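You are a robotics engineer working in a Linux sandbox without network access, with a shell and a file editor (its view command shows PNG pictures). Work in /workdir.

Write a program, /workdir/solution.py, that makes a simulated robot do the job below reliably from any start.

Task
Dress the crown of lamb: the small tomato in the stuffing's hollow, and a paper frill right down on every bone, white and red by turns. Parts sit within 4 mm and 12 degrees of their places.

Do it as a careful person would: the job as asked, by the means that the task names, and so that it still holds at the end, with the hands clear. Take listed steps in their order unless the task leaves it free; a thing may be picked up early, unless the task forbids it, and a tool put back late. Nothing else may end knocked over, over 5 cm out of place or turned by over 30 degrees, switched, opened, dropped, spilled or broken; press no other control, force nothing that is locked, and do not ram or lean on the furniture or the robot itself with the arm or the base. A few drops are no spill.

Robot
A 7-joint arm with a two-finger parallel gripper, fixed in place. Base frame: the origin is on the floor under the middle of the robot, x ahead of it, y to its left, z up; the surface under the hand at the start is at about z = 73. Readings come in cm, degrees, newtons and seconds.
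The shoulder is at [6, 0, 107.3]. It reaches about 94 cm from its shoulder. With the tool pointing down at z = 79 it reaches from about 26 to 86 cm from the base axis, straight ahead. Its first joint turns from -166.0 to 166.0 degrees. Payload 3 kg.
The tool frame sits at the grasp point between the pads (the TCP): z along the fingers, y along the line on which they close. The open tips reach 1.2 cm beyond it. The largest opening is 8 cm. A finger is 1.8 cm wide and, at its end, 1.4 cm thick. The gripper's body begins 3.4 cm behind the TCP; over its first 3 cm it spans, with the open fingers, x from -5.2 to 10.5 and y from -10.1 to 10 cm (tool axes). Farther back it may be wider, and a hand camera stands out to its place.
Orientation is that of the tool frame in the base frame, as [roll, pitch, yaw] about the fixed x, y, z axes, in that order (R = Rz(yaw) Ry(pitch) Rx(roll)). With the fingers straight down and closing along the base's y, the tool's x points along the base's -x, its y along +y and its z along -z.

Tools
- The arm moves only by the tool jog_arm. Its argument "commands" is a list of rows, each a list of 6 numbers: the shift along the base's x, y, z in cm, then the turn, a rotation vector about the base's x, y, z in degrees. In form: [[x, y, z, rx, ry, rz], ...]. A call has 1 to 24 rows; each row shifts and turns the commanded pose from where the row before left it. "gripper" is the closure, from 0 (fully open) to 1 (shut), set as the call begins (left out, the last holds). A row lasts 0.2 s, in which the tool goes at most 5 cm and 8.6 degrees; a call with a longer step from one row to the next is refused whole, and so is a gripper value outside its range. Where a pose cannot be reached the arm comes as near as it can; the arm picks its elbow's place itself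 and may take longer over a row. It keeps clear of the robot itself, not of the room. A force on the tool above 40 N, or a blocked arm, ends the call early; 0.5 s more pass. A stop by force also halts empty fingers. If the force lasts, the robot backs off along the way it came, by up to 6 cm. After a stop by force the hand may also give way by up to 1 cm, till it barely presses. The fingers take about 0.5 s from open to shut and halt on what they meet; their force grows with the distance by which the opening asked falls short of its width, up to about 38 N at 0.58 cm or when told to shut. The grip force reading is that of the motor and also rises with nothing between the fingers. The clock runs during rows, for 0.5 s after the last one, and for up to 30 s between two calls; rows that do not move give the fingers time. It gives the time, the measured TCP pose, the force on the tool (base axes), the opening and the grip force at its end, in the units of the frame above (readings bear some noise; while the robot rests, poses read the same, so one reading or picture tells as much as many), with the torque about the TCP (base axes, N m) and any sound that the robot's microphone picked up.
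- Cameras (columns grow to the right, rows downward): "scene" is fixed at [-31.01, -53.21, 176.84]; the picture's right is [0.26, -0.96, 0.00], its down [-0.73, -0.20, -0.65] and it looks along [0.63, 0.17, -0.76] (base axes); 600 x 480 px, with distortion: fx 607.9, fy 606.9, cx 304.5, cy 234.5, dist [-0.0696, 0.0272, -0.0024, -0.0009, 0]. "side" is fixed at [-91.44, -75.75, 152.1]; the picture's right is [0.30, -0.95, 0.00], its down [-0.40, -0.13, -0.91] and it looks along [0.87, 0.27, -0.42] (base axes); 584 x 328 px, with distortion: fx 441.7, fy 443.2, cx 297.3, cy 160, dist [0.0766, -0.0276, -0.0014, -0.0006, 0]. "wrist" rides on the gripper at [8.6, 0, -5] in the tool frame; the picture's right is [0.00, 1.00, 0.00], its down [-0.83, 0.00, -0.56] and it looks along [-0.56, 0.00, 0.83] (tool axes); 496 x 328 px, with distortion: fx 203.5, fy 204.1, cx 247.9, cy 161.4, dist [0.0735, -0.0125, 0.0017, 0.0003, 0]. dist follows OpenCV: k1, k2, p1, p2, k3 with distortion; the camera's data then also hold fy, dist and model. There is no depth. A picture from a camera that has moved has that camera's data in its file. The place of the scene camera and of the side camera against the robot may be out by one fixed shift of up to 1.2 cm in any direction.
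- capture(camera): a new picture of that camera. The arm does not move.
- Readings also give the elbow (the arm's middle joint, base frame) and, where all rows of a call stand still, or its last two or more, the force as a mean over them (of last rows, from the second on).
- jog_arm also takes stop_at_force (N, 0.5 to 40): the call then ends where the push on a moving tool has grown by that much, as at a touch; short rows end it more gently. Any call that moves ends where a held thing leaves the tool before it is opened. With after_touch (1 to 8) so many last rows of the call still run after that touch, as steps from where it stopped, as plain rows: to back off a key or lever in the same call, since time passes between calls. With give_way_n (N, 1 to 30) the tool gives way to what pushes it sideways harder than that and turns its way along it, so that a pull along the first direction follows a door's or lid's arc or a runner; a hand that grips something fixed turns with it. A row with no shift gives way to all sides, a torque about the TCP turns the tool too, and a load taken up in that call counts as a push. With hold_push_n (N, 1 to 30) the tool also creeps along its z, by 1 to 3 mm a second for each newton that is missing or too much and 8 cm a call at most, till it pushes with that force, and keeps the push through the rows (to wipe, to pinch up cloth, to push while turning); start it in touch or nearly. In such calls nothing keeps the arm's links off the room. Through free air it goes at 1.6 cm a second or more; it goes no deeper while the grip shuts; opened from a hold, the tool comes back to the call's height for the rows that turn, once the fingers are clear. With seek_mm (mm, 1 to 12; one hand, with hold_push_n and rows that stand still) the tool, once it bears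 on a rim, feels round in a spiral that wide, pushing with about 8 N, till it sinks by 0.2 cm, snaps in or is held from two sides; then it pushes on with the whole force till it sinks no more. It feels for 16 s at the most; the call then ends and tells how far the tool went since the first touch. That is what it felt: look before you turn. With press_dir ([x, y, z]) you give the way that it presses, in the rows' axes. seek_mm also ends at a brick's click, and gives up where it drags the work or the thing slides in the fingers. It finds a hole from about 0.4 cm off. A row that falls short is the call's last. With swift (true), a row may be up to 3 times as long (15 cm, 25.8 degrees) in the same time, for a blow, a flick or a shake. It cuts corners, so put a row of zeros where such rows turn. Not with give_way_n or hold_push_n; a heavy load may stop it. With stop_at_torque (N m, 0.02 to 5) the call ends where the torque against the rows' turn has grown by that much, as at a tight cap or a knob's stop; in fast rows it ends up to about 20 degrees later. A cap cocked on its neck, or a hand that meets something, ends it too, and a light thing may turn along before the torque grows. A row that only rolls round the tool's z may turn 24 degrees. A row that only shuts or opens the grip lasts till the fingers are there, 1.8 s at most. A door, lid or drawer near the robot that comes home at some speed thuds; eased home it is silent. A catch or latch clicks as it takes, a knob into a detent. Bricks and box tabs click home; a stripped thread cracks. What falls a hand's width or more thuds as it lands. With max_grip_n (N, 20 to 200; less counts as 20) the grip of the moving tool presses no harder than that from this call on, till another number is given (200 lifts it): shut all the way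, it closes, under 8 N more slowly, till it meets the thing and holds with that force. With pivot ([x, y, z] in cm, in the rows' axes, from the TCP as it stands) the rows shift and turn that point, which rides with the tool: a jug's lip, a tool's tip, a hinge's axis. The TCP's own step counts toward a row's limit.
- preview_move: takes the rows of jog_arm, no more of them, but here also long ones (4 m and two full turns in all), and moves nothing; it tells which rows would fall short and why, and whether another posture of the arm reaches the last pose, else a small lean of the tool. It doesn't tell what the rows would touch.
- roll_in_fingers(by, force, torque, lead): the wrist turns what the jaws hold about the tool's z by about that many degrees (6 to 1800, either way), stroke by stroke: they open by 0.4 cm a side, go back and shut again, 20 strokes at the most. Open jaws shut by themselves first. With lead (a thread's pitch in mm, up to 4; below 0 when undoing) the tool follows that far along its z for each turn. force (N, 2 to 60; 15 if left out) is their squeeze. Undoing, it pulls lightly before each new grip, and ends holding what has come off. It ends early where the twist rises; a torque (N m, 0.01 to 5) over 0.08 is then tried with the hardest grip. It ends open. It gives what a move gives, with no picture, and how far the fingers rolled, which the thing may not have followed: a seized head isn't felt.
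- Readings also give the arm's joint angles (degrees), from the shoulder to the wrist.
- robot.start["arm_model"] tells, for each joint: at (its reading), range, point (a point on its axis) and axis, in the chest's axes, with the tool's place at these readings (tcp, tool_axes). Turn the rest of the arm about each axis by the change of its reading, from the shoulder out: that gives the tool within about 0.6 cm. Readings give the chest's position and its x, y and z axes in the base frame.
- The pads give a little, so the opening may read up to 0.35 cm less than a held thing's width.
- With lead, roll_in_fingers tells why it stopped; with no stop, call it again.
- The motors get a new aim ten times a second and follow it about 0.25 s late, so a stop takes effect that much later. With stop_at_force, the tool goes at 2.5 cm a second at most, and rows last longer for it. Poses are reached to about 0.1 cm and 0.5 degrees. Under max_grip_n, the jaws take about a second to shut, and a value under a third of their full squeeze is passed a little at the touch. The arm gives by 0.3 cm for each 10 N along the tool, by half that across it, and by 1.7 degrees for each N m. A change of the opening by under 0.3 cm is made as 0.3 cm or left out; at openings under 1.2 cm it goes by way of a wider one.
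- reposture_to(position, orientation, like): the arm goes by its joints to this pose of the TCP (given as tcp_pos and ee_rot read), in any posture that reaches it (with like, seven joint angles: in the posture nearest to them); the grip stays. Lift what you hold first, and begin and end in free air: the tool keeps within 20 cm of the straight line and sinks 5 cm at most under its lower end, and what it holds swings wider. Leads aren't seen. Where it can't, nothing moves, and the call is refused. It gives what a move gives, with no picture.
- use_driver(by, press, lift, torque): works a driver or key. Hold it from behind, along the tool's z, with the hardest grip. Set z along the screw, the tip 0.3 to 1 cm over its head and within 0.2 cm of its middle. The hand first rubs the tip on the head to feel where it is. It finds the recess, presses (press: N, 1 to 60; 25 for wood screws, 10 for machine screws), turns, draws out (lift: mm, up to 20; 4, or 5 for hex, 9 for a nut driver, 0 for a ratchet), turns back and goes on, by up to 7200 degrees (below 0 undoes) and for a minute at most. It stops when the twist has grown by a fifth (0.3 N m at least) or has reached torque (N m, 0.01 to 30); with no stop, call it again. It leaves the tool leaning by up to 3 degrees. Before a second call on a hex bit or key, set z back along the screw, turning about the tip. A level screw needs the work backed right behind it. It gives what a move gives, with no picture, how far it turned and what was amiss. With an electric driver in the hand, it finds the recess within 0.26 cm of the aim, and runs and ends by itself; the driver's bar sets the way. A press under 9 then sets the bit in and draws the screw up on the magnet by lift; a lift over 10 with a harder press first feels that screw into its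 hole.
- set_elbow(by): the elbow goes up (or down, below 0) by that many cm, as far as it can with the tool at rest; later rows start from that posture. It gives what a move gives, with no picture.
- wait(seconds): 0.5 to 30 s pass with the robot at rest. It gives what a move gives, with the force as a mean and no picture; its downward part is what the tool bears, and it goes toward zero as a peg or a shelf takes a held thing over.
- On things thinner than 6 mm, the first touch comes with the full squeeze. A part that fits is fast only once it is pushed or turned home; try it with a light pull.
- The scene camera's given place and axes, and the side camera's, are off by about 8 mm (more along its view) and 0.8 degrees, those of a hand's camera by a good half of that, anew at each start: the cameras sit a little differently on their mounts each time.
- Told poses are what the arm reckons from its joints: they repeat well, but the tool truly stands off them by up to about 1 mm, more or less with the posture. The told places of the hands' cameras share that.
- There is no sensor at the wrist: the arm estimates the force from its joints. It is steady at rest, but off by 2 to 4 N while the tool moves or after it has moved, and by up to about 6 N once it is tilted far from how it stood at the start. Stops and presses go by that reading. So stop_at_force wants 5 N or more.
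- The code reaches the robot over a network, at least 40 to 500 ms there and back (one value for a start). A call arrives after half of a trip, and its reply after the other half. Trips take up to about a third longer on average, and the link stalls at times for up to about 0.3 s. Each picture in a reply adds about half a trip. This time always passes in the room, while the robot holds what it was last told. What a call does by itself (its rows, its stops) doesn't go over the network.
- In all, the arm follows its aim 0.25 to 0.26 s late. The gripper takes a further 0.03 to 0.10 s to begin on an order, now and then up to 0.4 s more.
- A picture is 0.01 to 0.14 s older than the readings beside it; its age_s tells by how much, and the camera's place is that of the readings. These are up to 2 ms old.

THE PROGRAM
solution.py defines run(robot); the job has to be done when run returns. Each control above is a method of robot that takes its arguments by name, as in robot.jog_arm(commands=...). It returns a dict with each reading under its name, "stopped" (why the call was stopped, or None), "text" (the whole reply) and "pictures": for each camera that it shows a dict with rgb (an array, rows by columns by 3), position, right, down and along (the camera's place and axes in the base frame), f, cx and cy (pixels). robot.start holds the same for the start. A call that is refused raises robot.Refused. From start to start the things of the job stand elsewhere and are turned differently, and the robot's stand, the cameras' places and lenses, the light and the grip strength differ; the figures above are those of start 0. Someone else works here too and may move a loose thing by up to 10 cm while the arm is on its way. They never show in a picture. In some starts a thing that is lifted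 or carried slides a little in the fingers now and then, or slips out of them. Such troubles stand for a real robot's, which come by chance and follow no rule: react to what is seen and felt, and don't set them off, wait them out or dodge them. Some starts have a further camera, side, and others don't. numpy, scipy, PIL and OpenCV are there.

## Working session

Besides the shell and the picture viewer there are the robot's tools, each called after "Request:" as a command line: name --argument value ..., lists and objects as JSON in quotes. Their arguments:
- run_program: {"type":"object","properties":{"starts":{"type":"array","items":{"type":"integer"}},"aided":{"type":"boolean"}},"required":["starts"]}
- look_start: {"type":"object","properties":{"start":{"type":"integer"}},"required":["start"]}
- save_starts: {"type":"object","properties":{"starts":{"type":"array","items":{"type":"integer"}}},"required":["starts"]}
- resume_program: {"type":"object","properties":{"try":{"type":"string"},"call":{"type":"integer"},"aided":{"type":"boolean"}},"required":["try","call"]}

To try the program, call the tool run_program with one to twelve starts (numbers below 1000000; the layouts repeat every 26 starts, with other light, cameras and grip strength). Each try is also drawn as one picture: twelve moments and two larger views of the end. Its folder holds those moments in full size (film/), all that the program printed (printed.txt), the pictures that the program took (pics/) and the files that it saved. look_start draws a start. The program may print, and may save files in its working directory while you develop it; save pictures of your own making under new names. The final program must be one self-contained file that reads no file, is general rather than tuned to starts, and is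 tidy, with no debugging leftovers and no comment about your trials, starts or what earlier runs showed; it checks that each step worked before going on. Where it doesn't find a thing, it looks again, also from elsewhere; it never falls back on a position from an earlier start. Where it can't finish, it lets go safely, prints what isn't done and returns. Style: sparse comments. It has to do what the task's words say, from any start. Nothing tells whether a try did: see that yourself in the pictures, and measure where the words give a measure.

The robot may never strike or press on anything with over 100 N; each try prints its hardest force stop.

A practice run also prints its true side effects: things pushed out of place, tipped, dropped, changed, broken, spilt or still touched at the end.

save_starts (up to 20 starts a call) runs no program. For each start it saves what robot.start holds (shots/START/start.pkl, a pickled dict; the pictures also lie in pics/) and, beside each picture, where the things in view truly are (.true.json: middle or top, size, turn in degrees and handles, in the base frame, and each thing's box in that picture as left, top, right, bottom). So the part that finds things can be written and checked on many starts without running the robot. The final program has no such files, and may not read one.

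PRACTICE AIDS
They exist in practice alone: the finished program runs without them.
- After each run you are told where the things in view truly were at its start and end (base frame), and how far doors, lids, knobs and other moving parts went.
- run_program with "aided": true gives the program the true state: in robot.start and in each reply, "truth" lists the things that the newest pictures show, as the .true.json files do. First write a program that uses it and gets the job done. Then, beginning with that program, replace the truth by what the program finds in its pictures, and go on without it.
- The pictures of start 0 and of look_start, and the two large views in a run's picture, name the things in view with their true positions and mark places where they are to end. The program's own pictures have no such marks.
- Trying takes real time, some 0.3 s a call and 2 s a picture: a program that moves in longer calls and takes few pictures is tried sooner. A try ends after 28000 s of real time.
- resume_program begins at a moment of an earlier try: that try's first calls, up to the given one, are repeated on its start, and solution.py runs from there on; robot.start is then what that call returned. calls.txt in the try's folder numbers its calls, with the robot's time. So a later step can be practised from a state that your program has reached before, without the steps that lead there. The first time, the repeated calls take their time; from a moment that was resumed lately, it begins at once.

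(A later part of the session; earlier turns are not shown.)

View /workdir/v/a.png

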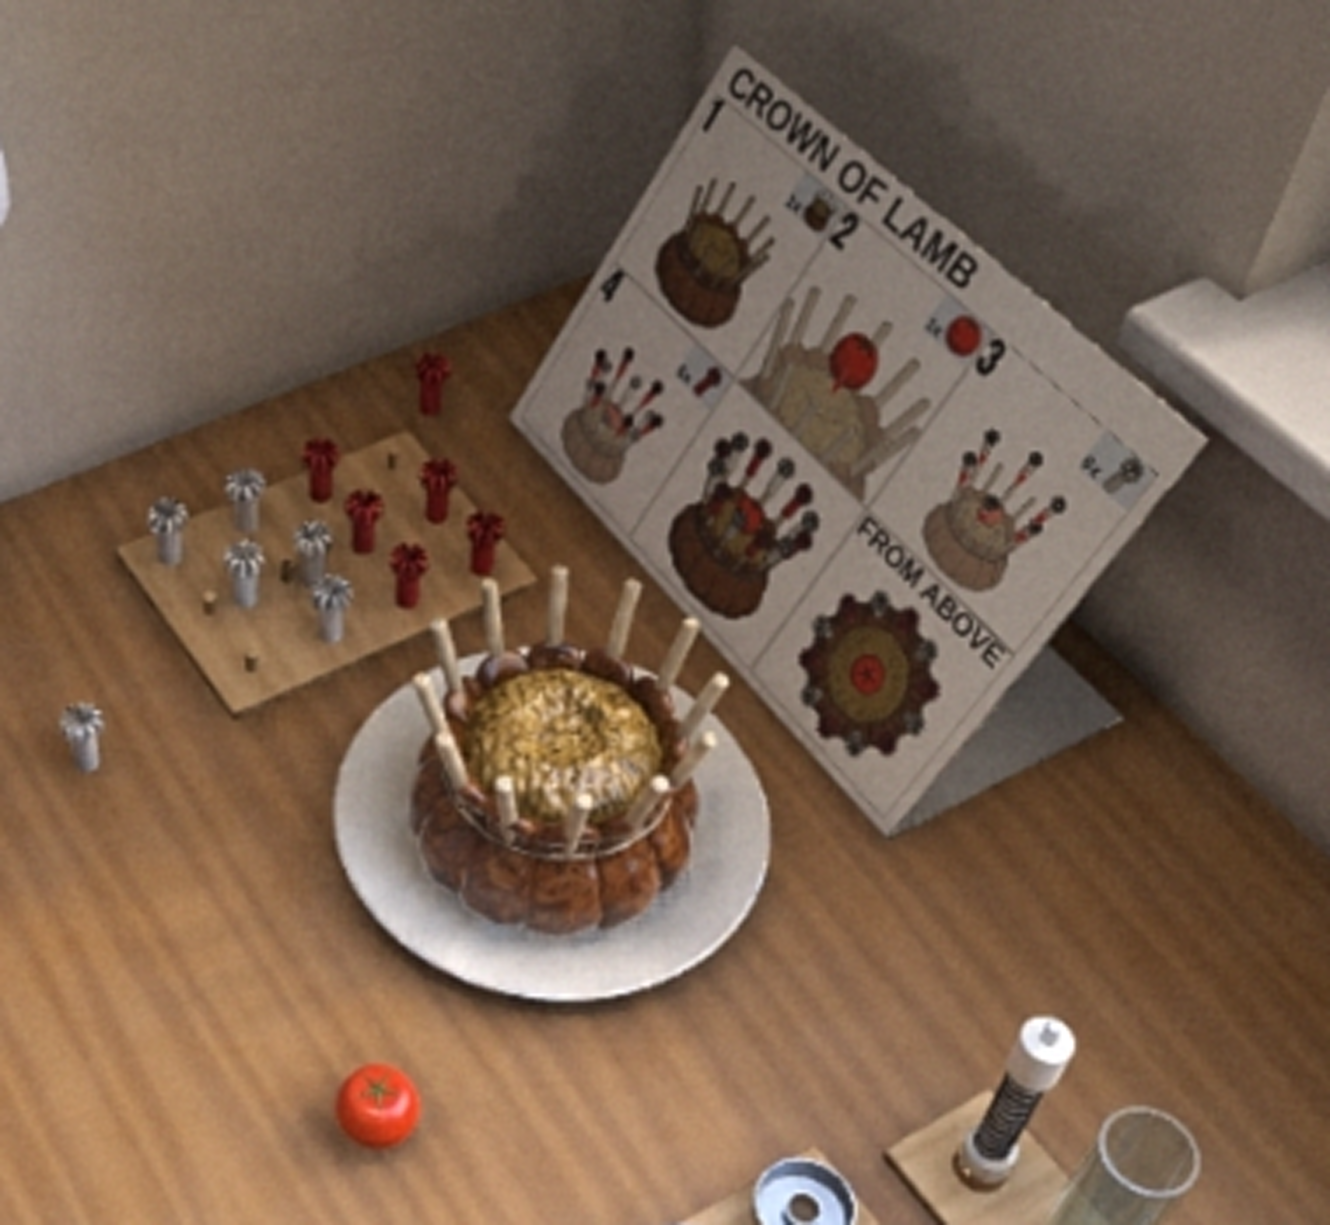

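View /workdir/v/m0.png

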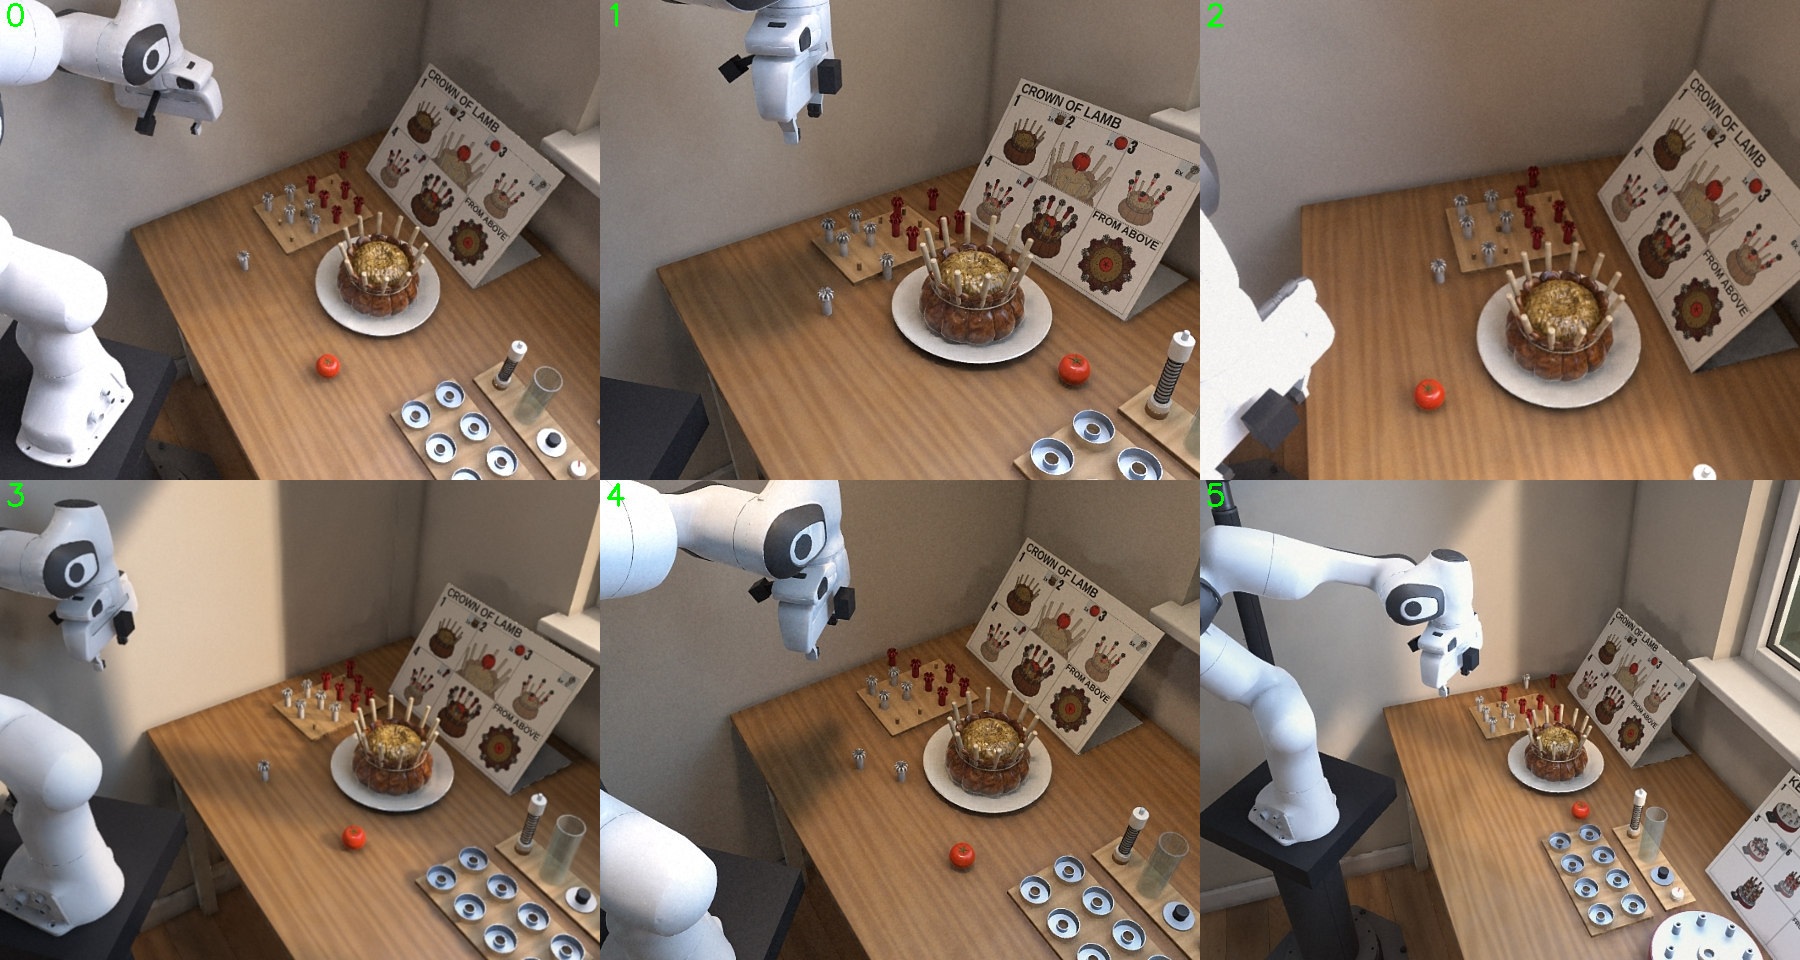

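View /workdir/v/m6.png

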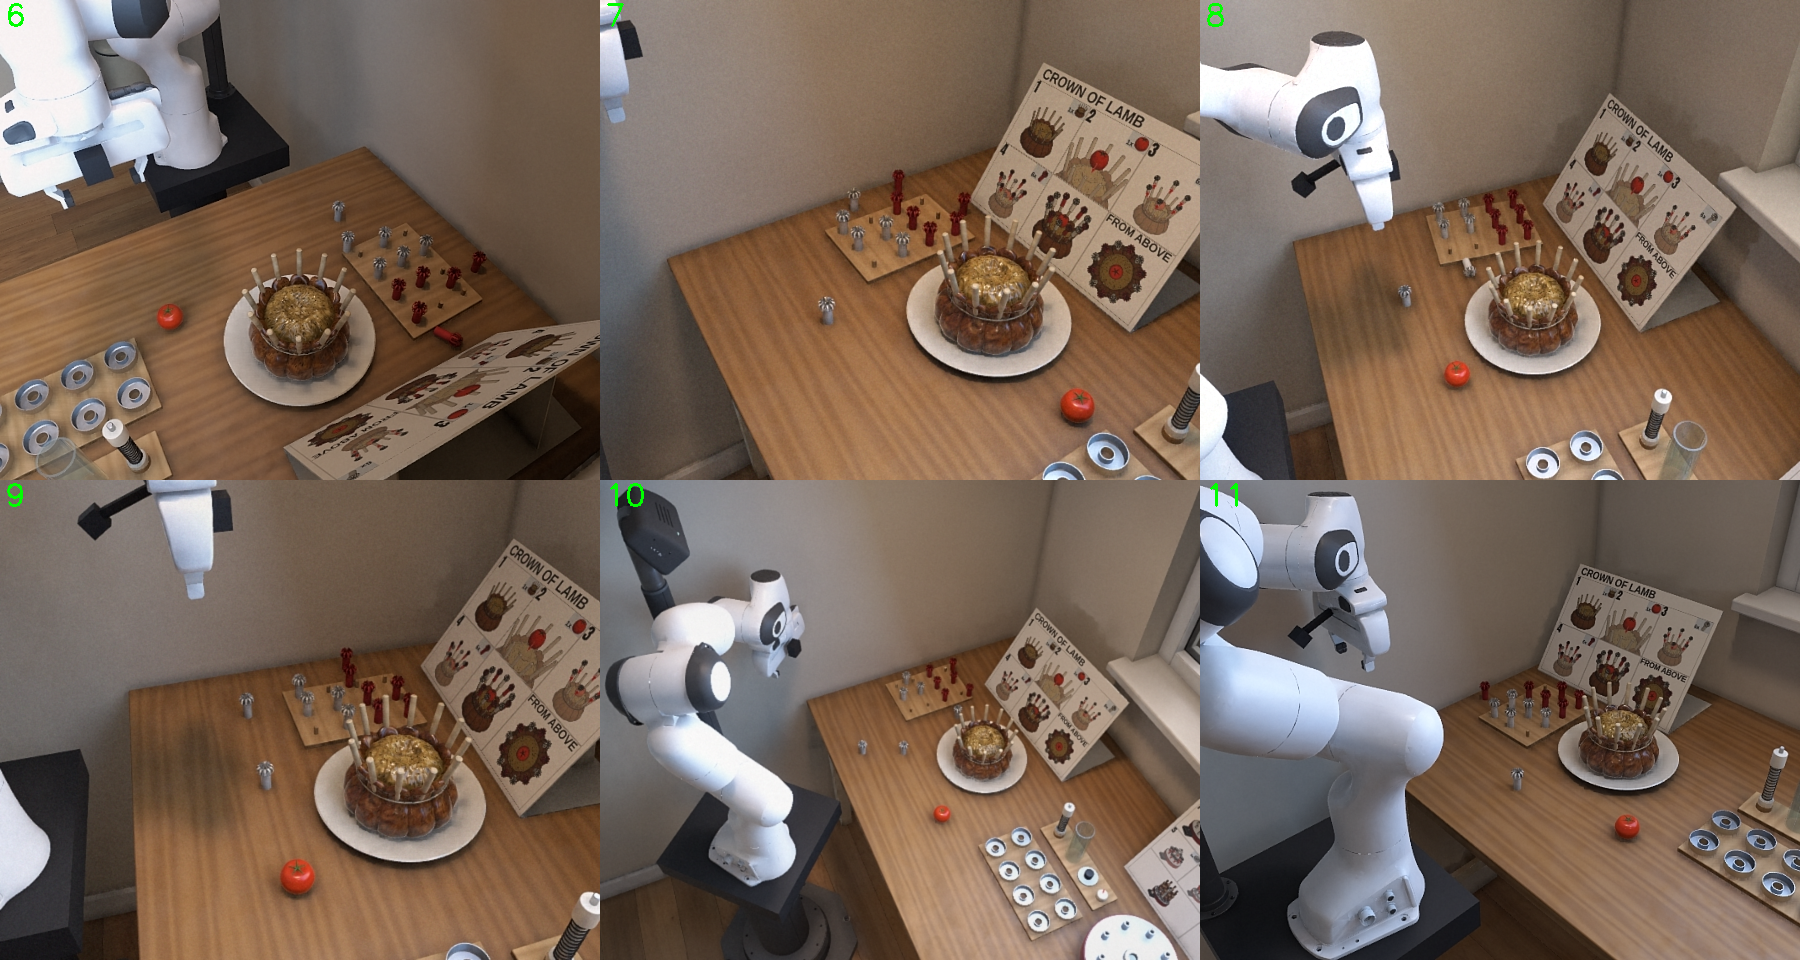

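View /workdir/v/m12.png

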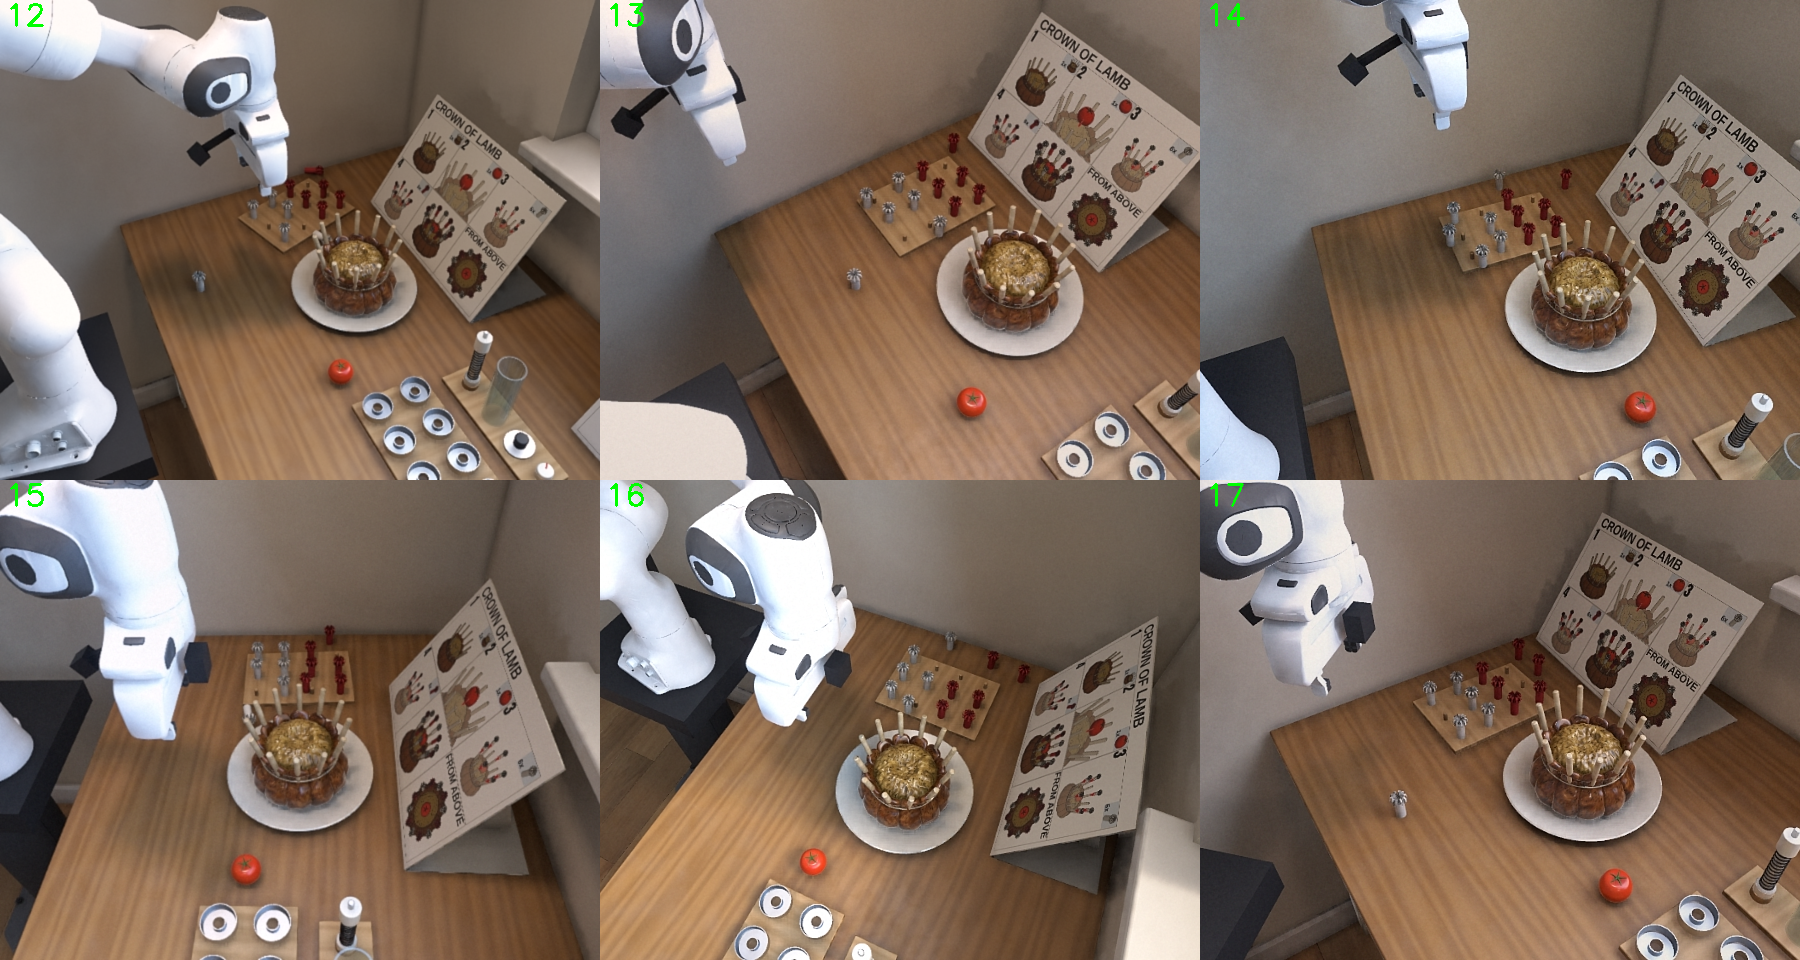

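```bash
cd /workdir; python3 -c "
import json,numpy as np
for s in range(28):
    T=json.load(open(f'shots/{s}/pics/000_scene.true.json'))['things']
    fr=[t for t in T if t['name']=='paper frill']
    P=np.array([t['centre'] for t in fr])
    D=np.linalg.norm(P[:,None,:2]-P[None,:,:2],axis=2)+np.eye(len(P))*99
    r=np.linalg.norm(P[:,:2]-[6,0],axis=1)
    o=[(t['name'],t['centre'],t['yaw']) for t in T if t['name']!='paper frill']
    print(s,len(fr),'mind %.1f'%D.min(),'r %.0f-%.0f'%(r.min(),r.max()),sorted(set(P[:,2])),set(t['tilt'] for t in fr),o)
"
```

```text
0 12 mind 4.5 r 40-79 [np.float64(75.4), np.float64(76.4)] {0} [('small tomato', [21.6, -42.4, 74.8], 56.0), ('frill board', [60.5, -29.3, 74.3], -135.0)]
1 12 mind 5.2 r 48-86 [np.float64(75.4), np.float64(76.4)] {0} [('small tomato', [67.1, 35.4, 74.8], 162.0), ('lamb crown roast', [51.3, 47.0, 80.5], -45.0), ('frill board', [32.9, 64.0, 74.3], -45.0), ('serving platter', [51.3, 47.0, 74.0], 135.0)]
2 12 mind 4.5 r 57-85 [np.float64(75.4), np.float64(76.4)] {0} [('small tomato', [43.6, 31.0, 74.8], 37.0), ('drip cup', [67.0, 23.0, 74.8], 135.0), ('drip cup', [72.1, 18.0, 74.8], 135.0), ('drip cup', [77.1, 13.0, 74.8], 135.0)]
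3 12 mind 4.5 r 42-83 [np.float64(75.4), np.float64(76.4)] {0} [('small tomato', [50.3, 22.1, 74.8], 126.0)]
4 12 mind 5.5 r 49-82 [np.float64(75.4), np.float64(76.4)] {0} [('small tomato', [43.2, 30.8, 74.8], -139.0), ('lamb crown roast', [44.2, 54.1, 80.5], -45.0)]
5 12 mind 5.5 r 57-88 [np.float64(75.4), np.float64(76.4)] {0} [('small tomato', [64.1, 31.6, 74.8], 111.0), ('lamb crown roast', [51.3, 47.0, 80.5], -45.0)]
6 12 mind 5.6 r 42-74 [np.float64(74.1), np.float64(75.4), np.float64(76.4)] {0, 83} [('small tomato', [50.0, -21.2, 74.8], 14.0), ('drip cup', [53.7, -31.1, 74.8], 90.0), ('drip cup', [61.3, -31.1, 74.8], 90.0), ('drip cup', [53.7, -38.2, 74.8], 90.0)]
7 12 mind 5.6 r 51-88 [np.float64(75.4), np.float64(76.4)] {0} [('small tomato', [73.5, -13.7, 74.8], 96.0)]
8 12 mind 5.5 r 49-85 [np.float64(74.1), np.float64(75.4), np.float64(76.4)] {0, 83} [('small tomato', [46.9, 10.2, 74.8], 103.0), ('lamb crown roast', [64.5, 17.0, 80.5], -90.0), ('serving platter', [64.5, 17.0, 74.0], 90.0), ('frill board', [65.0, 45.4, 74.3], -96.0)]
9 12 mind 5.6 r 40-71 [np.float64(75.4), np.float64(76.4)] {0} [('small tomato', [45.6, -13.6, 74.8], 80.0), ('lamb crown roast', [64.5, -3.0, 80.5], -90.0)]
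10 12 mind 5.6 r 41-84 [np.float64(75.4), np.float64(76.4)] {0} [('small tomato', [43.6, 27.7, 74.8], 155.0)]
11 12 mind 5.6 r 36-70 [np.float64(75.4), np.float64(76.4)] {0} [('small tomato', [47.1, -19.0, 74.8], 0.0)]
12 12 mind 5.6 r 36-84 [np.float64(74.1), np.float64(75.4), np.float64(76.4)] {0, 83} [('small tomato', [51.5, -11.6, 74.8], 83.0), ('lamb crown roast', [64.5, 7.0, 80.5], -90.0), ('serving platter', [64.5, 7.0, 74.0], 90.0), ('frill board', [63.9, 34.0, 74.3], -73.0)]
13 12 mind 5.6 r 43-83 [np.float64(75.4), np.float64(76.4)] {0} [('small tomato', [46.4, -5.9, 74.8], 119.0)]
14 12 mind 5.1 r 53-83 [np.float64(75.4), np.float64(76.4)] {0} [('small tomato', [63.3, -13.2, 74.8], 115.0), ('frill board', [60.8, 31.4, 74.3], -92.0), ('lamb crown roast', [64.5, 7.0, 80.5], -90.0), ('serving platter', [64.5, 7.0, 74.0], 90.0)]
15 12 mind 4.6 r 49-74 [np.float64(74.1), np.float64(75.4), np.float64(76.4)] {0, 83} [('small tomato', [56.7, -22.7, 74.8], 108.0), ('lamb crown roast', [64.5, -3.0, 80.5], -90.0), ('drip cup', [53.7, -31.1, 74.8], 90.0), ('serving platter', [64.5, -3.0, 74.0], 90.0)]
16 12 mind 5.2 r 48-77 [np.float64(75.4), np.float64(76.4)] {0} [('small tomato', [55.9, -27.6, 74.8], 57.0), ('lamb crown roast', [64.5, -8.0, 80.5], -90.0), ('serving platter', [64.5, -8.0, 74.0], 90.0), ('drip cup', [53.7, -36.1, 74.8], 90.0)]
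17 12 mind 5.6 r 43-88 [np.float64(75.4), np.float64(76.4)] {0} [('small tomato', [65.0, 27.5, 74.8], 154.0), ('lamb crown roast', [58.3, 47.0, 80.5], -45.0), ('frill board', [38.3, 63.3, 74.3], -45.0), ('serving platter', [58.3, 47.0, 74.0], 135.0)]
18 12 mind 3.9 r 47-72 [np.float64(75.4), np.float64(76.4)] {0} [('small tomato', [21.5, -40.0, 74.8], -63.0), ('lamb crown roast', [47.0, -44.2, 80.5], -135.0), ('serving platter', [47.0, -44.2, 74.0], 45.0), ('frill board', [64.0, -25.8, 74.3], -135.0)]
19 12 mind 5.5 r 42-87 [np.float64(75.4), np.float64(76.4)] {0} [('small tomato', [52.4, 23.6, 74.8], 153.0), ('frill board', [31.4, 64.4, 74.3], -42.0)]
20 12 mind 4.7 r 48-78 [np.float64(75.4), np.float64(76.4)] {0} [('small tomato', [71.9, 32.3, 74.8], 153.0)]
21 12 mind 4.4 r 35-86 [np.float64(75.4), np.float64(76.4)] {0} [('small tomato', [46.1, -4.9, 74.8], -15.0), ('drip cup', [53.7, -26.1, 74.8], 90.0), ('drip cup', [53.7, -33.2, 74.8], 90.0), ('drip cup', [61.3, -26.1, 74.8], 90.0)]
22 12 mind 4.4 r 56-81 [np.float64(74.1), np.float64(75.4), np.float64(76.4)] {0, 83} [('small tomato', [51.1, 26.4, 74.8], -87.0), ('lamb crown roast', [54.8, 50.6, 80.5], -45.0)]
23 12 mind 5.4 r 41-81 [np.float64(75.0), np.float64(75.4), np.float64(76.4)] {0, 59} [('small tomato', [62.7, -21.3, 74.8], 101.0), ('lamb crown roast', [64.5, -3.0, 80.5], -90.0), ('serving platter', [64.5, -3.0, 74.0], 90.0)]
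24 12 mind 5.6 r 43-73 [np.float64(74.1), np.float64(75.4), np.float64(76.4)] {0, 83} [('small tomato', [49.8, -18.0, 74.8], 17.0)]
25 12 mind 5.4 r 44-75 [np.float64(74.1), np.float64(75.4), np.float64(76.4)] {0, 83} [('small tomato', [55.4, -22.7, 74.8], 64.0), ('frill board', [63.8, 22.0, 74.3], -92.0), ('lamb crown roast', [64.5, -3.0, 80.5], -90.0), ('serving platter', [64.5, -3.0, 74.0], 90.0)]
26 12 mind 4.5 r 40-79 [np.float64(75.4), np.float64(76.4)] {0} [('small tomato', [21.6, -42.4, 74.8], 56.0), ('frill board', [60.5, -29.4, 74.3], -135.0)]
27 12 mind 5.2 r 48-86 [np.float64(75.4), np.float64(76.4)] {0} [('small tomato', [67.1, 35.4, 74.8], 162.0), ('drip cup', [63.5, 19.5, 74.8], 135.0), ('drip cup', [68.9, 24.9, 74.8], 135.0), ('drip cup', [68.5, 14.5, 74.8], 135.0)]
```

View /workdir/v/m18.png

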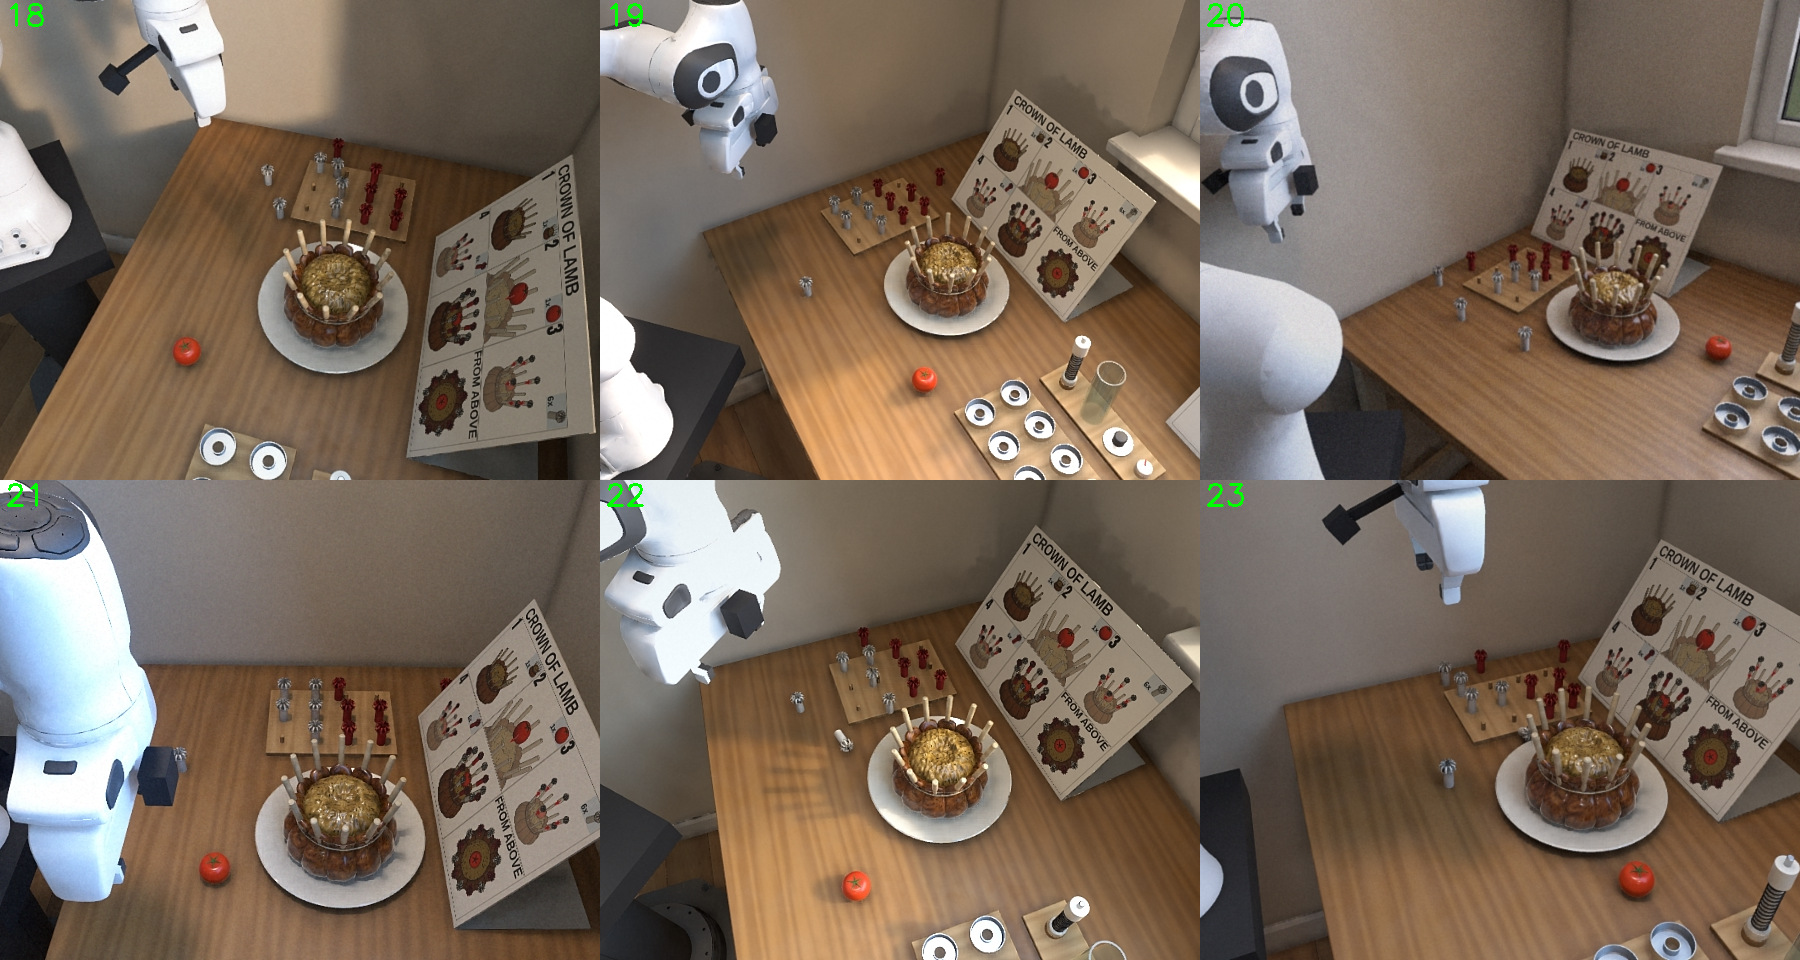

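```bash
cd /workdir; python3 -c "
import json,numpy as np,glob
seen={}
for s in range(40):
  for c in ['scene','side','wrist']:
    T=json.load(open(f'shots/{s}/pics/000_{c}.true.json'))['things']
    for t in T:
        if t['name'] not in seen: seen[t['name']]=1; print(s,t)
        if t['name']=='paper frill' and t['tilt']>0 and c=='scene': print('   lying',s,t)
"; ls pics
```

```text
0 {'name': 'paper frill', 'centre': [58.3, -19.2, 76.4], 'size': [2.6, 2.6, 4.8], 'yaw': 45.0, 'tilt': 0, 'foot_top_z': [74.0, 78.8], 'box': [262, 192, 274, 212]}
0 {'name': 'small tomato', 'centre': [21.6, -42.4, 74.8], 'size': [4.6, 4.6, 3.6], 'yaw': 56.0, 'tilt': 0, 'foot_top_z': [73.0, 76.6], 'box': [315, 354, 340, 378]}
0 {'name': 'frill board', 'centre': [60.5, -29.3, 74.3], 'size': [16.5, 23.0, 2.6], 'yaw': -135.0, 'tilt': 0, 'foot_top_z': [73.0, 75.6], 'box': [253, 174, 373, 256]}
1 {'name': 'lamb crown roast', 'centre': [51.3, 47.0, 80.5], 'size': [17.5, 17.5, 13.8], 'yaw': -45.0, 'tilt': 0, 'foot_top_z': [73.6, 87.4], 'box': [318, 212, 433, 344]}
1 {'name': 'serving platter', 'centre': [51.3, 47.0, 74.0], 'size': [26.0, 26.0, 2.0], 'yaw': 135.0, 'tilt': 0, 'foot_top_z': [73.0, 75.0], 'box': [292, 265, 452, 363]}
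2 {'name': 'drip cup', 'centre': [67.0, 23.0, 74.8], 'size': [5.2, 5.2, 1.7], 'yaw': 135.0, 'tilt': 0, 'foot_top_z': [74.0, 75.7]}
   lying 6 {'name': 'paper frill', 'centre': [77.7, 19.1, 74.1], 'size': [2.6, 2.6, 4.8], 'yaw': -69.0, 'tilt': 83, 'foot_top_z': [72.2, 75.9], 'box': [433, 326, 464, 348]}
   lying 8 {'name': 'paper frill', 'centre': [57.9, 35.1, 74.1], 'size': [2.6, 2.6, 4.8], 'yaw': 18.0, 'tilt': 83, 'foot_top_z': [72.2, 75.9], 'box': [262, 258, 277, 278]}
   lying 12 {'name': 'paper frill', 'centre': [75.0, 47.4, 74.1], 'size': [2.6, 2.6, 4.8], 'yaw': -119.0, 'tilt': 83, 'foot_top_z': [72.0, 76.2], 'box': [304, 165, 324, 176]}
   lying 12 {'name': 'paper frill', 'centre': [65.3, 23.2, 74.1], 'size': [2.6, 2.6, 4.8], 'yaw': -138.0, 'tilt': 83, 'foot_top_z': [72.2, 75.9], 'box': [313, 230, 332, 245]}
   lying 15 {'name': 'paper frill', 'centre': [53.8, 10.9, 74.1], 'size': [2.6, 2.6, 4.8], 'yaw': 168.0, 'tilt': 83, 'foot_top_z': [72.2, 75.9], 'box': [242, 224, 256, 244]}
   lying 22 {'name': 'paper frill', 'centre': [35.2, 49.6, 74.1], 'size': [2.6, 2.6, 4.8], 'yaw': -97.0, 'tilt': 83, 'foot_top_z': [72.2, 75.9], 'box': [233, 250, 253, 272]}
   lying 23 {'name': 'paper frill', 'centre': [62.1, 11.7, 75.0], 'size': [2.6, 2.6, 4.8], 'yaw': -2.0, 'tilt': 59, 'foot_top_z': [72.6, 77.3], 'box': [318, 246, 332, 261]}
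   lying 24 {'name': 'paper frill', 'centre': [77.1, 18.6, 74.1], 'size': [2.6, 2.6, 4.8], 'yaw': -97.0, 'tilt': 83, 'foot_top_z': [72.0, 76.2], 'box': [370, 180, 394, 197]}
   lying 25 {'name': 'paper frill', 'centre': [57.9, 10.5, 74.1], 'size': [2.6, 2.6, 4.8], 'yaw': -40.0, 'tilt': 83, 'foot_top_z': [72.0, 76.2], 'box': [325, 235, 339, 258]}
   lying 32 {'name': 'paper frill', 'centre': [77.7, 19.1, 74.1], 'size': [2.6, 2.6, 4.8], 'yaw': -69.0, 'tilt': 83, 'foot_top_z': [72.2, 75.9], 'box': [407, 193, 429, 211]}
   lying 34 {'name': 'paper frill', 'centre': [57.9, 35.1, 74.1], 'size': [2.6, 2.6, 4.8], 'yaw': 18.0, 'tilt': 83, 'foot_top_z': [72.2, 75.9], 'box': [281, 242, 302, 267]}
   lying 38 {'name': 'paper frill', 'centre': [75.0, 47.4, 74.1], 'size': [2.6, 2.6, 4.8], 'yaw': -119.0, 'tilt': 83, 'foot_top_z': [72.0, 76.2], 'box': [451, 233, 466, 254]}
   lying 38 {'name': 'paper frill', 'centre': [65.3, 23.2, 74.1], 'size': [2.6, 2.6, 4.8], 'yaw': -138.0, 'tilt': 83, 'foot_top_z': [72.2, 75.9], 'box': [328, 261, 348, 282]}
```

Request:
look_start --start 23

```text
t: 0.0
tcp_pos: [44.92, 0.12, 110.75]
ee_rot: [180.0, -0.1, 180.0]
ft_force: [0.0, 0.0, 0.0]
ft_torque: [0.0, 0.0, 0.0]
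finger_gap: 8.0
grasp_force: 0.1
joint angles: [-0.1, -29.6, 0.2, 142.5, 0.2, 67.1, 0.1]
elbow: [-2.4, 0.08, 138.9]
chest position: [-0.01, 0.0, 107.28]
chest axes: [[1.0, 0.0, 0.0], [0.0, 1.0, 0.0], [0.0, 0.0, 1.0]]
pictures: runs/003_start23/pics/000_scene.png, runs/003_start23/pics/000_wrist.png, runs/003_start23/pics/000_side.png
```

View /workdir/runs/003_start23/pics/000_scene.png

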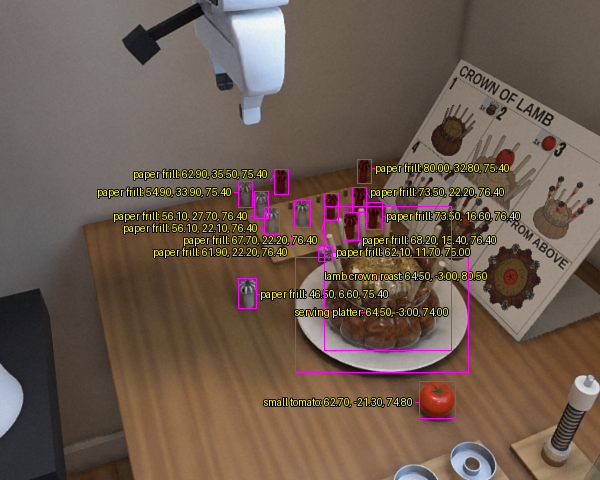

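```bash
cd /workdir; cat > plot_layouts.py <<'E'
import json,numpy as np,cv2
# table frame: crown at origin
crown={}
for s in range(40):
    for c in ['scene','side','wrist']:
        for t in json.load(open(f'shots/{s}/pics/000_{c}.true.json'))['things']:
            if t['name']=='lamb crown roast': crown[s%26]=t
print({k:(v['centre'][:2],v['yaw']) for k,v in sorted(crown.items())})
E
python3 plot_layouts.py; python3 -c "import matplotlib; print(matplotlib.__version__)"; pip list 2>/dev/null
```

```text
{1: ([51.3, 47.0], -45.0), 4: ([44.2, 54.1], -45.0), 5: ([51.3, 47.0], -45.0), 6: ([64.5, -3.0], -90.0), 7: ([74.5, 7.0], -90.0), 8: ([64.5, 17.0], -90.0), 9: ([64.5, -3.0], -90.0), 10: ([47.7, 50.6], -45.0), 11: ([64.5, -3.0], -90.0), 12: ([64.5, 7.0], -90.0), 13: ([64.5, 7.0], -90.0), 14: ([64.5, 7.0], -90.0), 15: ([64.5, -3.0], -90.0), 16: ([64.5, -8.0], -90.0), 17: ([58.3, 47.0], -45.0), 18: ([47.0, -44.2], -135.0), 22: ([54.8, 50.6], -45.0), 23: ([64.5, -3.0], -90.0), 25: ([64.5, -3.0], -90.0)}Traceback (most recent call last):
  File "<string>", line 1, in <module>
    import matplotlib; print(matplotlib.__version__)
    ^^^^^^^^^^^^^^^^^
ModuleNotFoundError: No module named 'matplotlib'
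```

```bash
cd /workdir; mkdir -p dev; cat > dev/base.py <<'E'
import time, pickle
import numpy as np
from scipy.spatial.transform import Rotation as Rot

def unit(v):
    v=np.asarray(v,float); return v/np.linalg.norm(v)
def pose(r):
    return np.array(r['tcp_pos'],float), Rot.from_euler('xyz',r['ee_rot'],degrees=True).as_matrix()
def frame(z,xhint):
    z=unit(z); x=unit(np.asarray(xhint,float)-z*np.dot(xhint,z)); return np.column_stack([x,np.cross(z,x),z])
class A:
    def __init__(s,robot):
        s.r=robot; s.last=robot.start; s.p,s.R=pose(robot.start); s.log=[]
    def go(s,p,R=None,step=4.0,turn=7.5,hold=1,**kw):
        p=np.asarray(p,float); R=s.R if R is None else R
        rv=Rot.from_matrix(R@s.R.T).as_rotvec(degrees=True); d=p-s.p
        n=max(1,int(np.ceil(max(np.linalg.norm(d)/step,np.linalg.norm(rv)/turn))))
        rows=[[float(v) for v in np.r_[d,rv]/n]]*n+[[0.]*6]*hold
        for i in range(0,len(rows),24):
            t=time.time()
            s.last=s.r.jog_arm(commands=rows[i:i+24],**kw)
        s.p,s.R=p,R
        q,Q=pose(s.last)
        print('go',p.round(2),'err',(q-p).round(2),Rot.from_matrix(Q@R.T).as_rotvec(degrees=True).round(2),s.last['stopped'],'q',s.last['joint angles'],'F',s.last['ft_force'],'gap',s.last['finger_gap'],s.last['grasp_force'],'t',s.last['t'],list(s.last.get('pictures',{})))
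        if s.last['stopped']: s.p,s.R=q,Q; print(s.last['text'])
        return s.last
    def snap(s,name,cam='wrist'):
        r=s.r.capture(camera=cam)
        s.log.append((name,cam,r,s.last))
        pickle.dump(s.log,open('log.pkl','wb'))
        return r
E
cat dev/base.py > solution.py; cat >> solution.py <<'E'
def run(robot):
    a=A(robot)
    print(robot.start['truth'])
    C=np.array([64.5,-3.0,0])
    r=a.go([50,-3,106],frame([0,0,-1],[-1,0,0]))
    print(r['text']); print(r.keys())
    r=a.snap('a'); print(r.keys(),r['text']); print(r.get('truth'))
    r=robot.preview_move(commands=[[30,0,0,0,0,0],[20,0,0,0,0,0]]); print(r)
    a.go([60,-3,96]); a.snap('b')
    a.go([64.5,-3,93]); a.snap('c')
    a.go([64.5,-3,94],frame([0,0,-1],[-1,1,0])); a.snap('c')
    a.go([64.5,-3,94],frame([0,0,-1],[0,1,0])); a.snap('c')
    a.go([64.5,-3,94],frame([0,0,-1],[-1,0,0]))
    a.go([64.5,-3,94],frame([0,0,-1],[-1,-1,0])); a.snap('c')
    a.go([64.5,-3,94],frame([0,0,-1],[0,-1,0])); a.snap('c')
    a.go([66,-3,100],frame([0,0,-1],[-1,0,0]))
    a.go([74,-3,102],frame([0.4,0,-1],[-1,0,0])); a.snap('card')
    a.go([60,20,96],frame([0,0,-1],[-1,0,0])); a.snap('board')
    a.go([60,22,86],frame([0,0,-1],[-1,0,0])); a.snap('board')
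    a.snap('s','scene'); a.snap('s','side')
E
```

```text
(no output)
```

Request:
run_program --starts '[9]' --aided true

```text
start 9: the program ran to its end; ended at 33 s after 25 calls; force stops 0; side effects: none; picture: runs/004_start9/film.png
truly, at the start (base frame, cm): paper frill middle [56.3, 26.0, 76.4], turned 90.0 degrees; paper frill middle [66.6, 26.9, 76.4], turned 24.0 degrees; paper frill middle [56.4, 20.4, 76.4], turned 90.0 degrees; paper frill middle [68.0, 20.5, 76.4], turned 90.0 degrees; paper frill middle [45.5, 5.5, 75.4], turned 60.0 degrees; paper frill middle [68.0, 14.9, 76.4], turned 90.0 degrees; paper frill middle [46.0, 24.2, 75.4], turned 97.0 degrees; paper frill middle [68.4, 34.1, 75.4], turned -76.0 degrees; paper frill middle [62.2, 20.5, 76.4], turned 90.0 degrees; paper frill middle [73.8, 20.6, 76.4], turned 90.0 degrees; paper frill middle [62.2, 14.9, 76.4], turned 90.0 degrees; paper frill middle [73.8, 15.0, 76.4], turned 90.0 degrees; small tomato middle [45.6, -13.6, 74.8], turned 80.0 degrees; lamb crown roast middle [64.5, -3.0, 80.5], turned -90.0 degrees
truly, at the end (base frame, cm): paper frill middle [56.3, 26.0, 76.4], turned 90.0 degrees; paper frill middle [66.6, 26.9, 76.4], turned 24.0 degrees; paper frill middle [56.4, 20.4, 76.4], turned 90.0 degrees; paper frill middle [68.0, 20.5, 76.4], turned 90.0 degrees; paper frill middle [45.5, 5.5, 75.4], turned 60.0 degrees; paper frill middle [68.0, 14.9, 76.4], turned 90.0 degrees; paper frill middle [46.0, 24.2, 75.4], turned 97.0 degrees; paper frill middle [68.4, 34.1, 75.4], turned -76.0 degrees; paper frill middle [62.2, 20.5, 76.4], turned 90.0 degrees; paper frill middle [73.8, 20.6, 76.4], turned 90.0 degrees; paper frill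 middle [62.2, 14.9, 76.4], turned 90.0 degrees; paper frill middle [73.8, 15.0, 76.4], turned 90.0 degrees; small tomato middle [45.6, -13.6, 74.8], turned 80.0 degrees; frill board middle [65.1, 20.5, 74.3], turned -90.0 degrees; lamb crown roast middle [64.5, -3.0, 80.5], turned -90.0 degrees; serving platter middle [64.5, -3.0, 74.0], turned 90.0 degrees
]}, {'name': 'paper frill', 'centre': [62.2, 14.9, 76.4], 'size': [2.6, 2.6, 4.8], 'yaw': 90.0, 'tilt': 0, 'foot_top_z': [74.0, 78.8]}, {'name': 'paper frill', 'centre': [73.8, 15.0, 76.4], 'size': [2.6, 2.6, 4.8], 'yaw': 90.0, 'tilt': 0, 'foot_top_z': [74.0, 78.8]}, {'name': 'small tomato', 'centre': [45.6, -13.6, 74.8], 'size': [4.6, 4.6, 3.6], 'yaw': 80.0, 'tilt': 0, 'foot_top_z': [73.0, 76.6]}, {'name': 'lamb crown roast', 'centre': [64.5, -3.0, 80.5], 'size': [17.5, 17.5, 13.8], 'yaw': -90.0, 'tilt': 0, 'foot_top_z': [73.6, 87.4]}, {'name': 'serving platter', 'centre': [64.5, -3.0, 74.0], 'size': [26.0, 26.0, 2.0], 'yaw': 90.0, 'tilt': 0, 'foot_top_z': [73.0, 75.0]}, {'name': 'drip cup', 'centre': [53.7, -31.1, 74.8], 'size': [5.2, 5.2, 1.7], 'yaw': 90.0, 'tilt': 0, 'foot_top_z': [74.0, 75.7]}], 'pictures': {}}
go [60. -3. 96.] err [ 0.03  0.   -0.04] [-0.   0.1  0.1] None q [10.1, 7.3, -13.4, 127.2, 2.3, 45.7, -4.9] F [-0.6, -1.0, 1.2] gap 8.0 0.0 t 4.4 []
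go [64.5 -3.  93. ] err [ 0.05 -0.03 -0.02] [-0.  -0.   0.1] None q [9.1, 17.1, -12.5, 118.7, 5.1, 44.8, -6.6] F [-1.1, -1.9, 0.1] gap 8.0 0.0 t 6.3 []
go [64.5 -3.  94. ] err [-0.02  0.    0.04] [ 0. -0. -0.] None q [14.6, 16.4, -18.1, 118.5, 7.0, 46.1, 37.3] F [-0.8, -1.7, -2.1] gap 8.0 0.1 t 9.0 []
go [64.5 -3.  94. ] err [ 0.   -0.03 -0.01] [-0.1 -0.1 -0.2] None q [19.8, 17.0, -23.6, 118.4, 9.2, 46.2, 80.9] F [-0.8, -1.5, 0.3] gap 8.0 0.0 t 11.7 []
go [64.5 -3.  94. ] err [0.07 0.02 0.01] [-0.1  0.  -0.1] None q [8.1, 16.1, -11.3, 118.2, 4.2, 46.1, -5.7] F [0.7, 0.5, -0.3] gap 8.0 0.2 t 15.6 []
go [64.5 -3.  94. ] err [ 0.06  0.03 -0.02] [-0.21  0.07 -0.2 ] None q [2.5, 15.8, -5.5, 118.3, 1.8, 46.0, -48.9] F [-0.2, -2.1, -1.4] gap 8.0 0.0 t 17.9 []
go [64.5 -3.  94. ] err [0.04 0.02 0.01] [0.1 0.1 0. ] None q [-3.2, 15.7, 0.3, 118.3, 0.0, 46.1, -92.9] F [-1.3, -1.7, -0.3] gap 8.0 0.1 t 20.5 []
go [ 66.  -3. 100.] err [-0.02 -0.04  0.05] [-0.1  0.1 -0.1] None q [9.0, 13.4, -12.6, 112.2, 3.4, 54.8, -5.1] F [-1.6, -0.4, -0.6] gap 8.0 0.0 t 24.4 []
go [ 74.  -3. 102.] err [-0.03 -0.04  0.02] [-0.19 -0.1   0.03] None q [7.9, 16.8, -11.0, 111.6, 7.5, 30.2, -7.8] F [-1.5, -1.9, -0.7] gap 8.0 0.0 t 26.1 []
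go [60. 20. 96.] err [-0.07  0.1   0.03] [-0.1 -0.2 -0.1] None q [24.3, 12.3, -4.0, 120.1, 0.9, 47.6, 20.0] F [-0.9, -0.5, -0.4] gap 8.0 0.0 t 29.0 []
go [60. 22. 86.] err [-0.04  0.06  0.  ] [-0.1 -0.2 -0.1] None q [25.0, 23.7, -2.7, 120.4, 1.6, 35.8, 21.3] F [-2.0, -0.5, 1.4] gap 8.0 0.1 t 31.1 []
```

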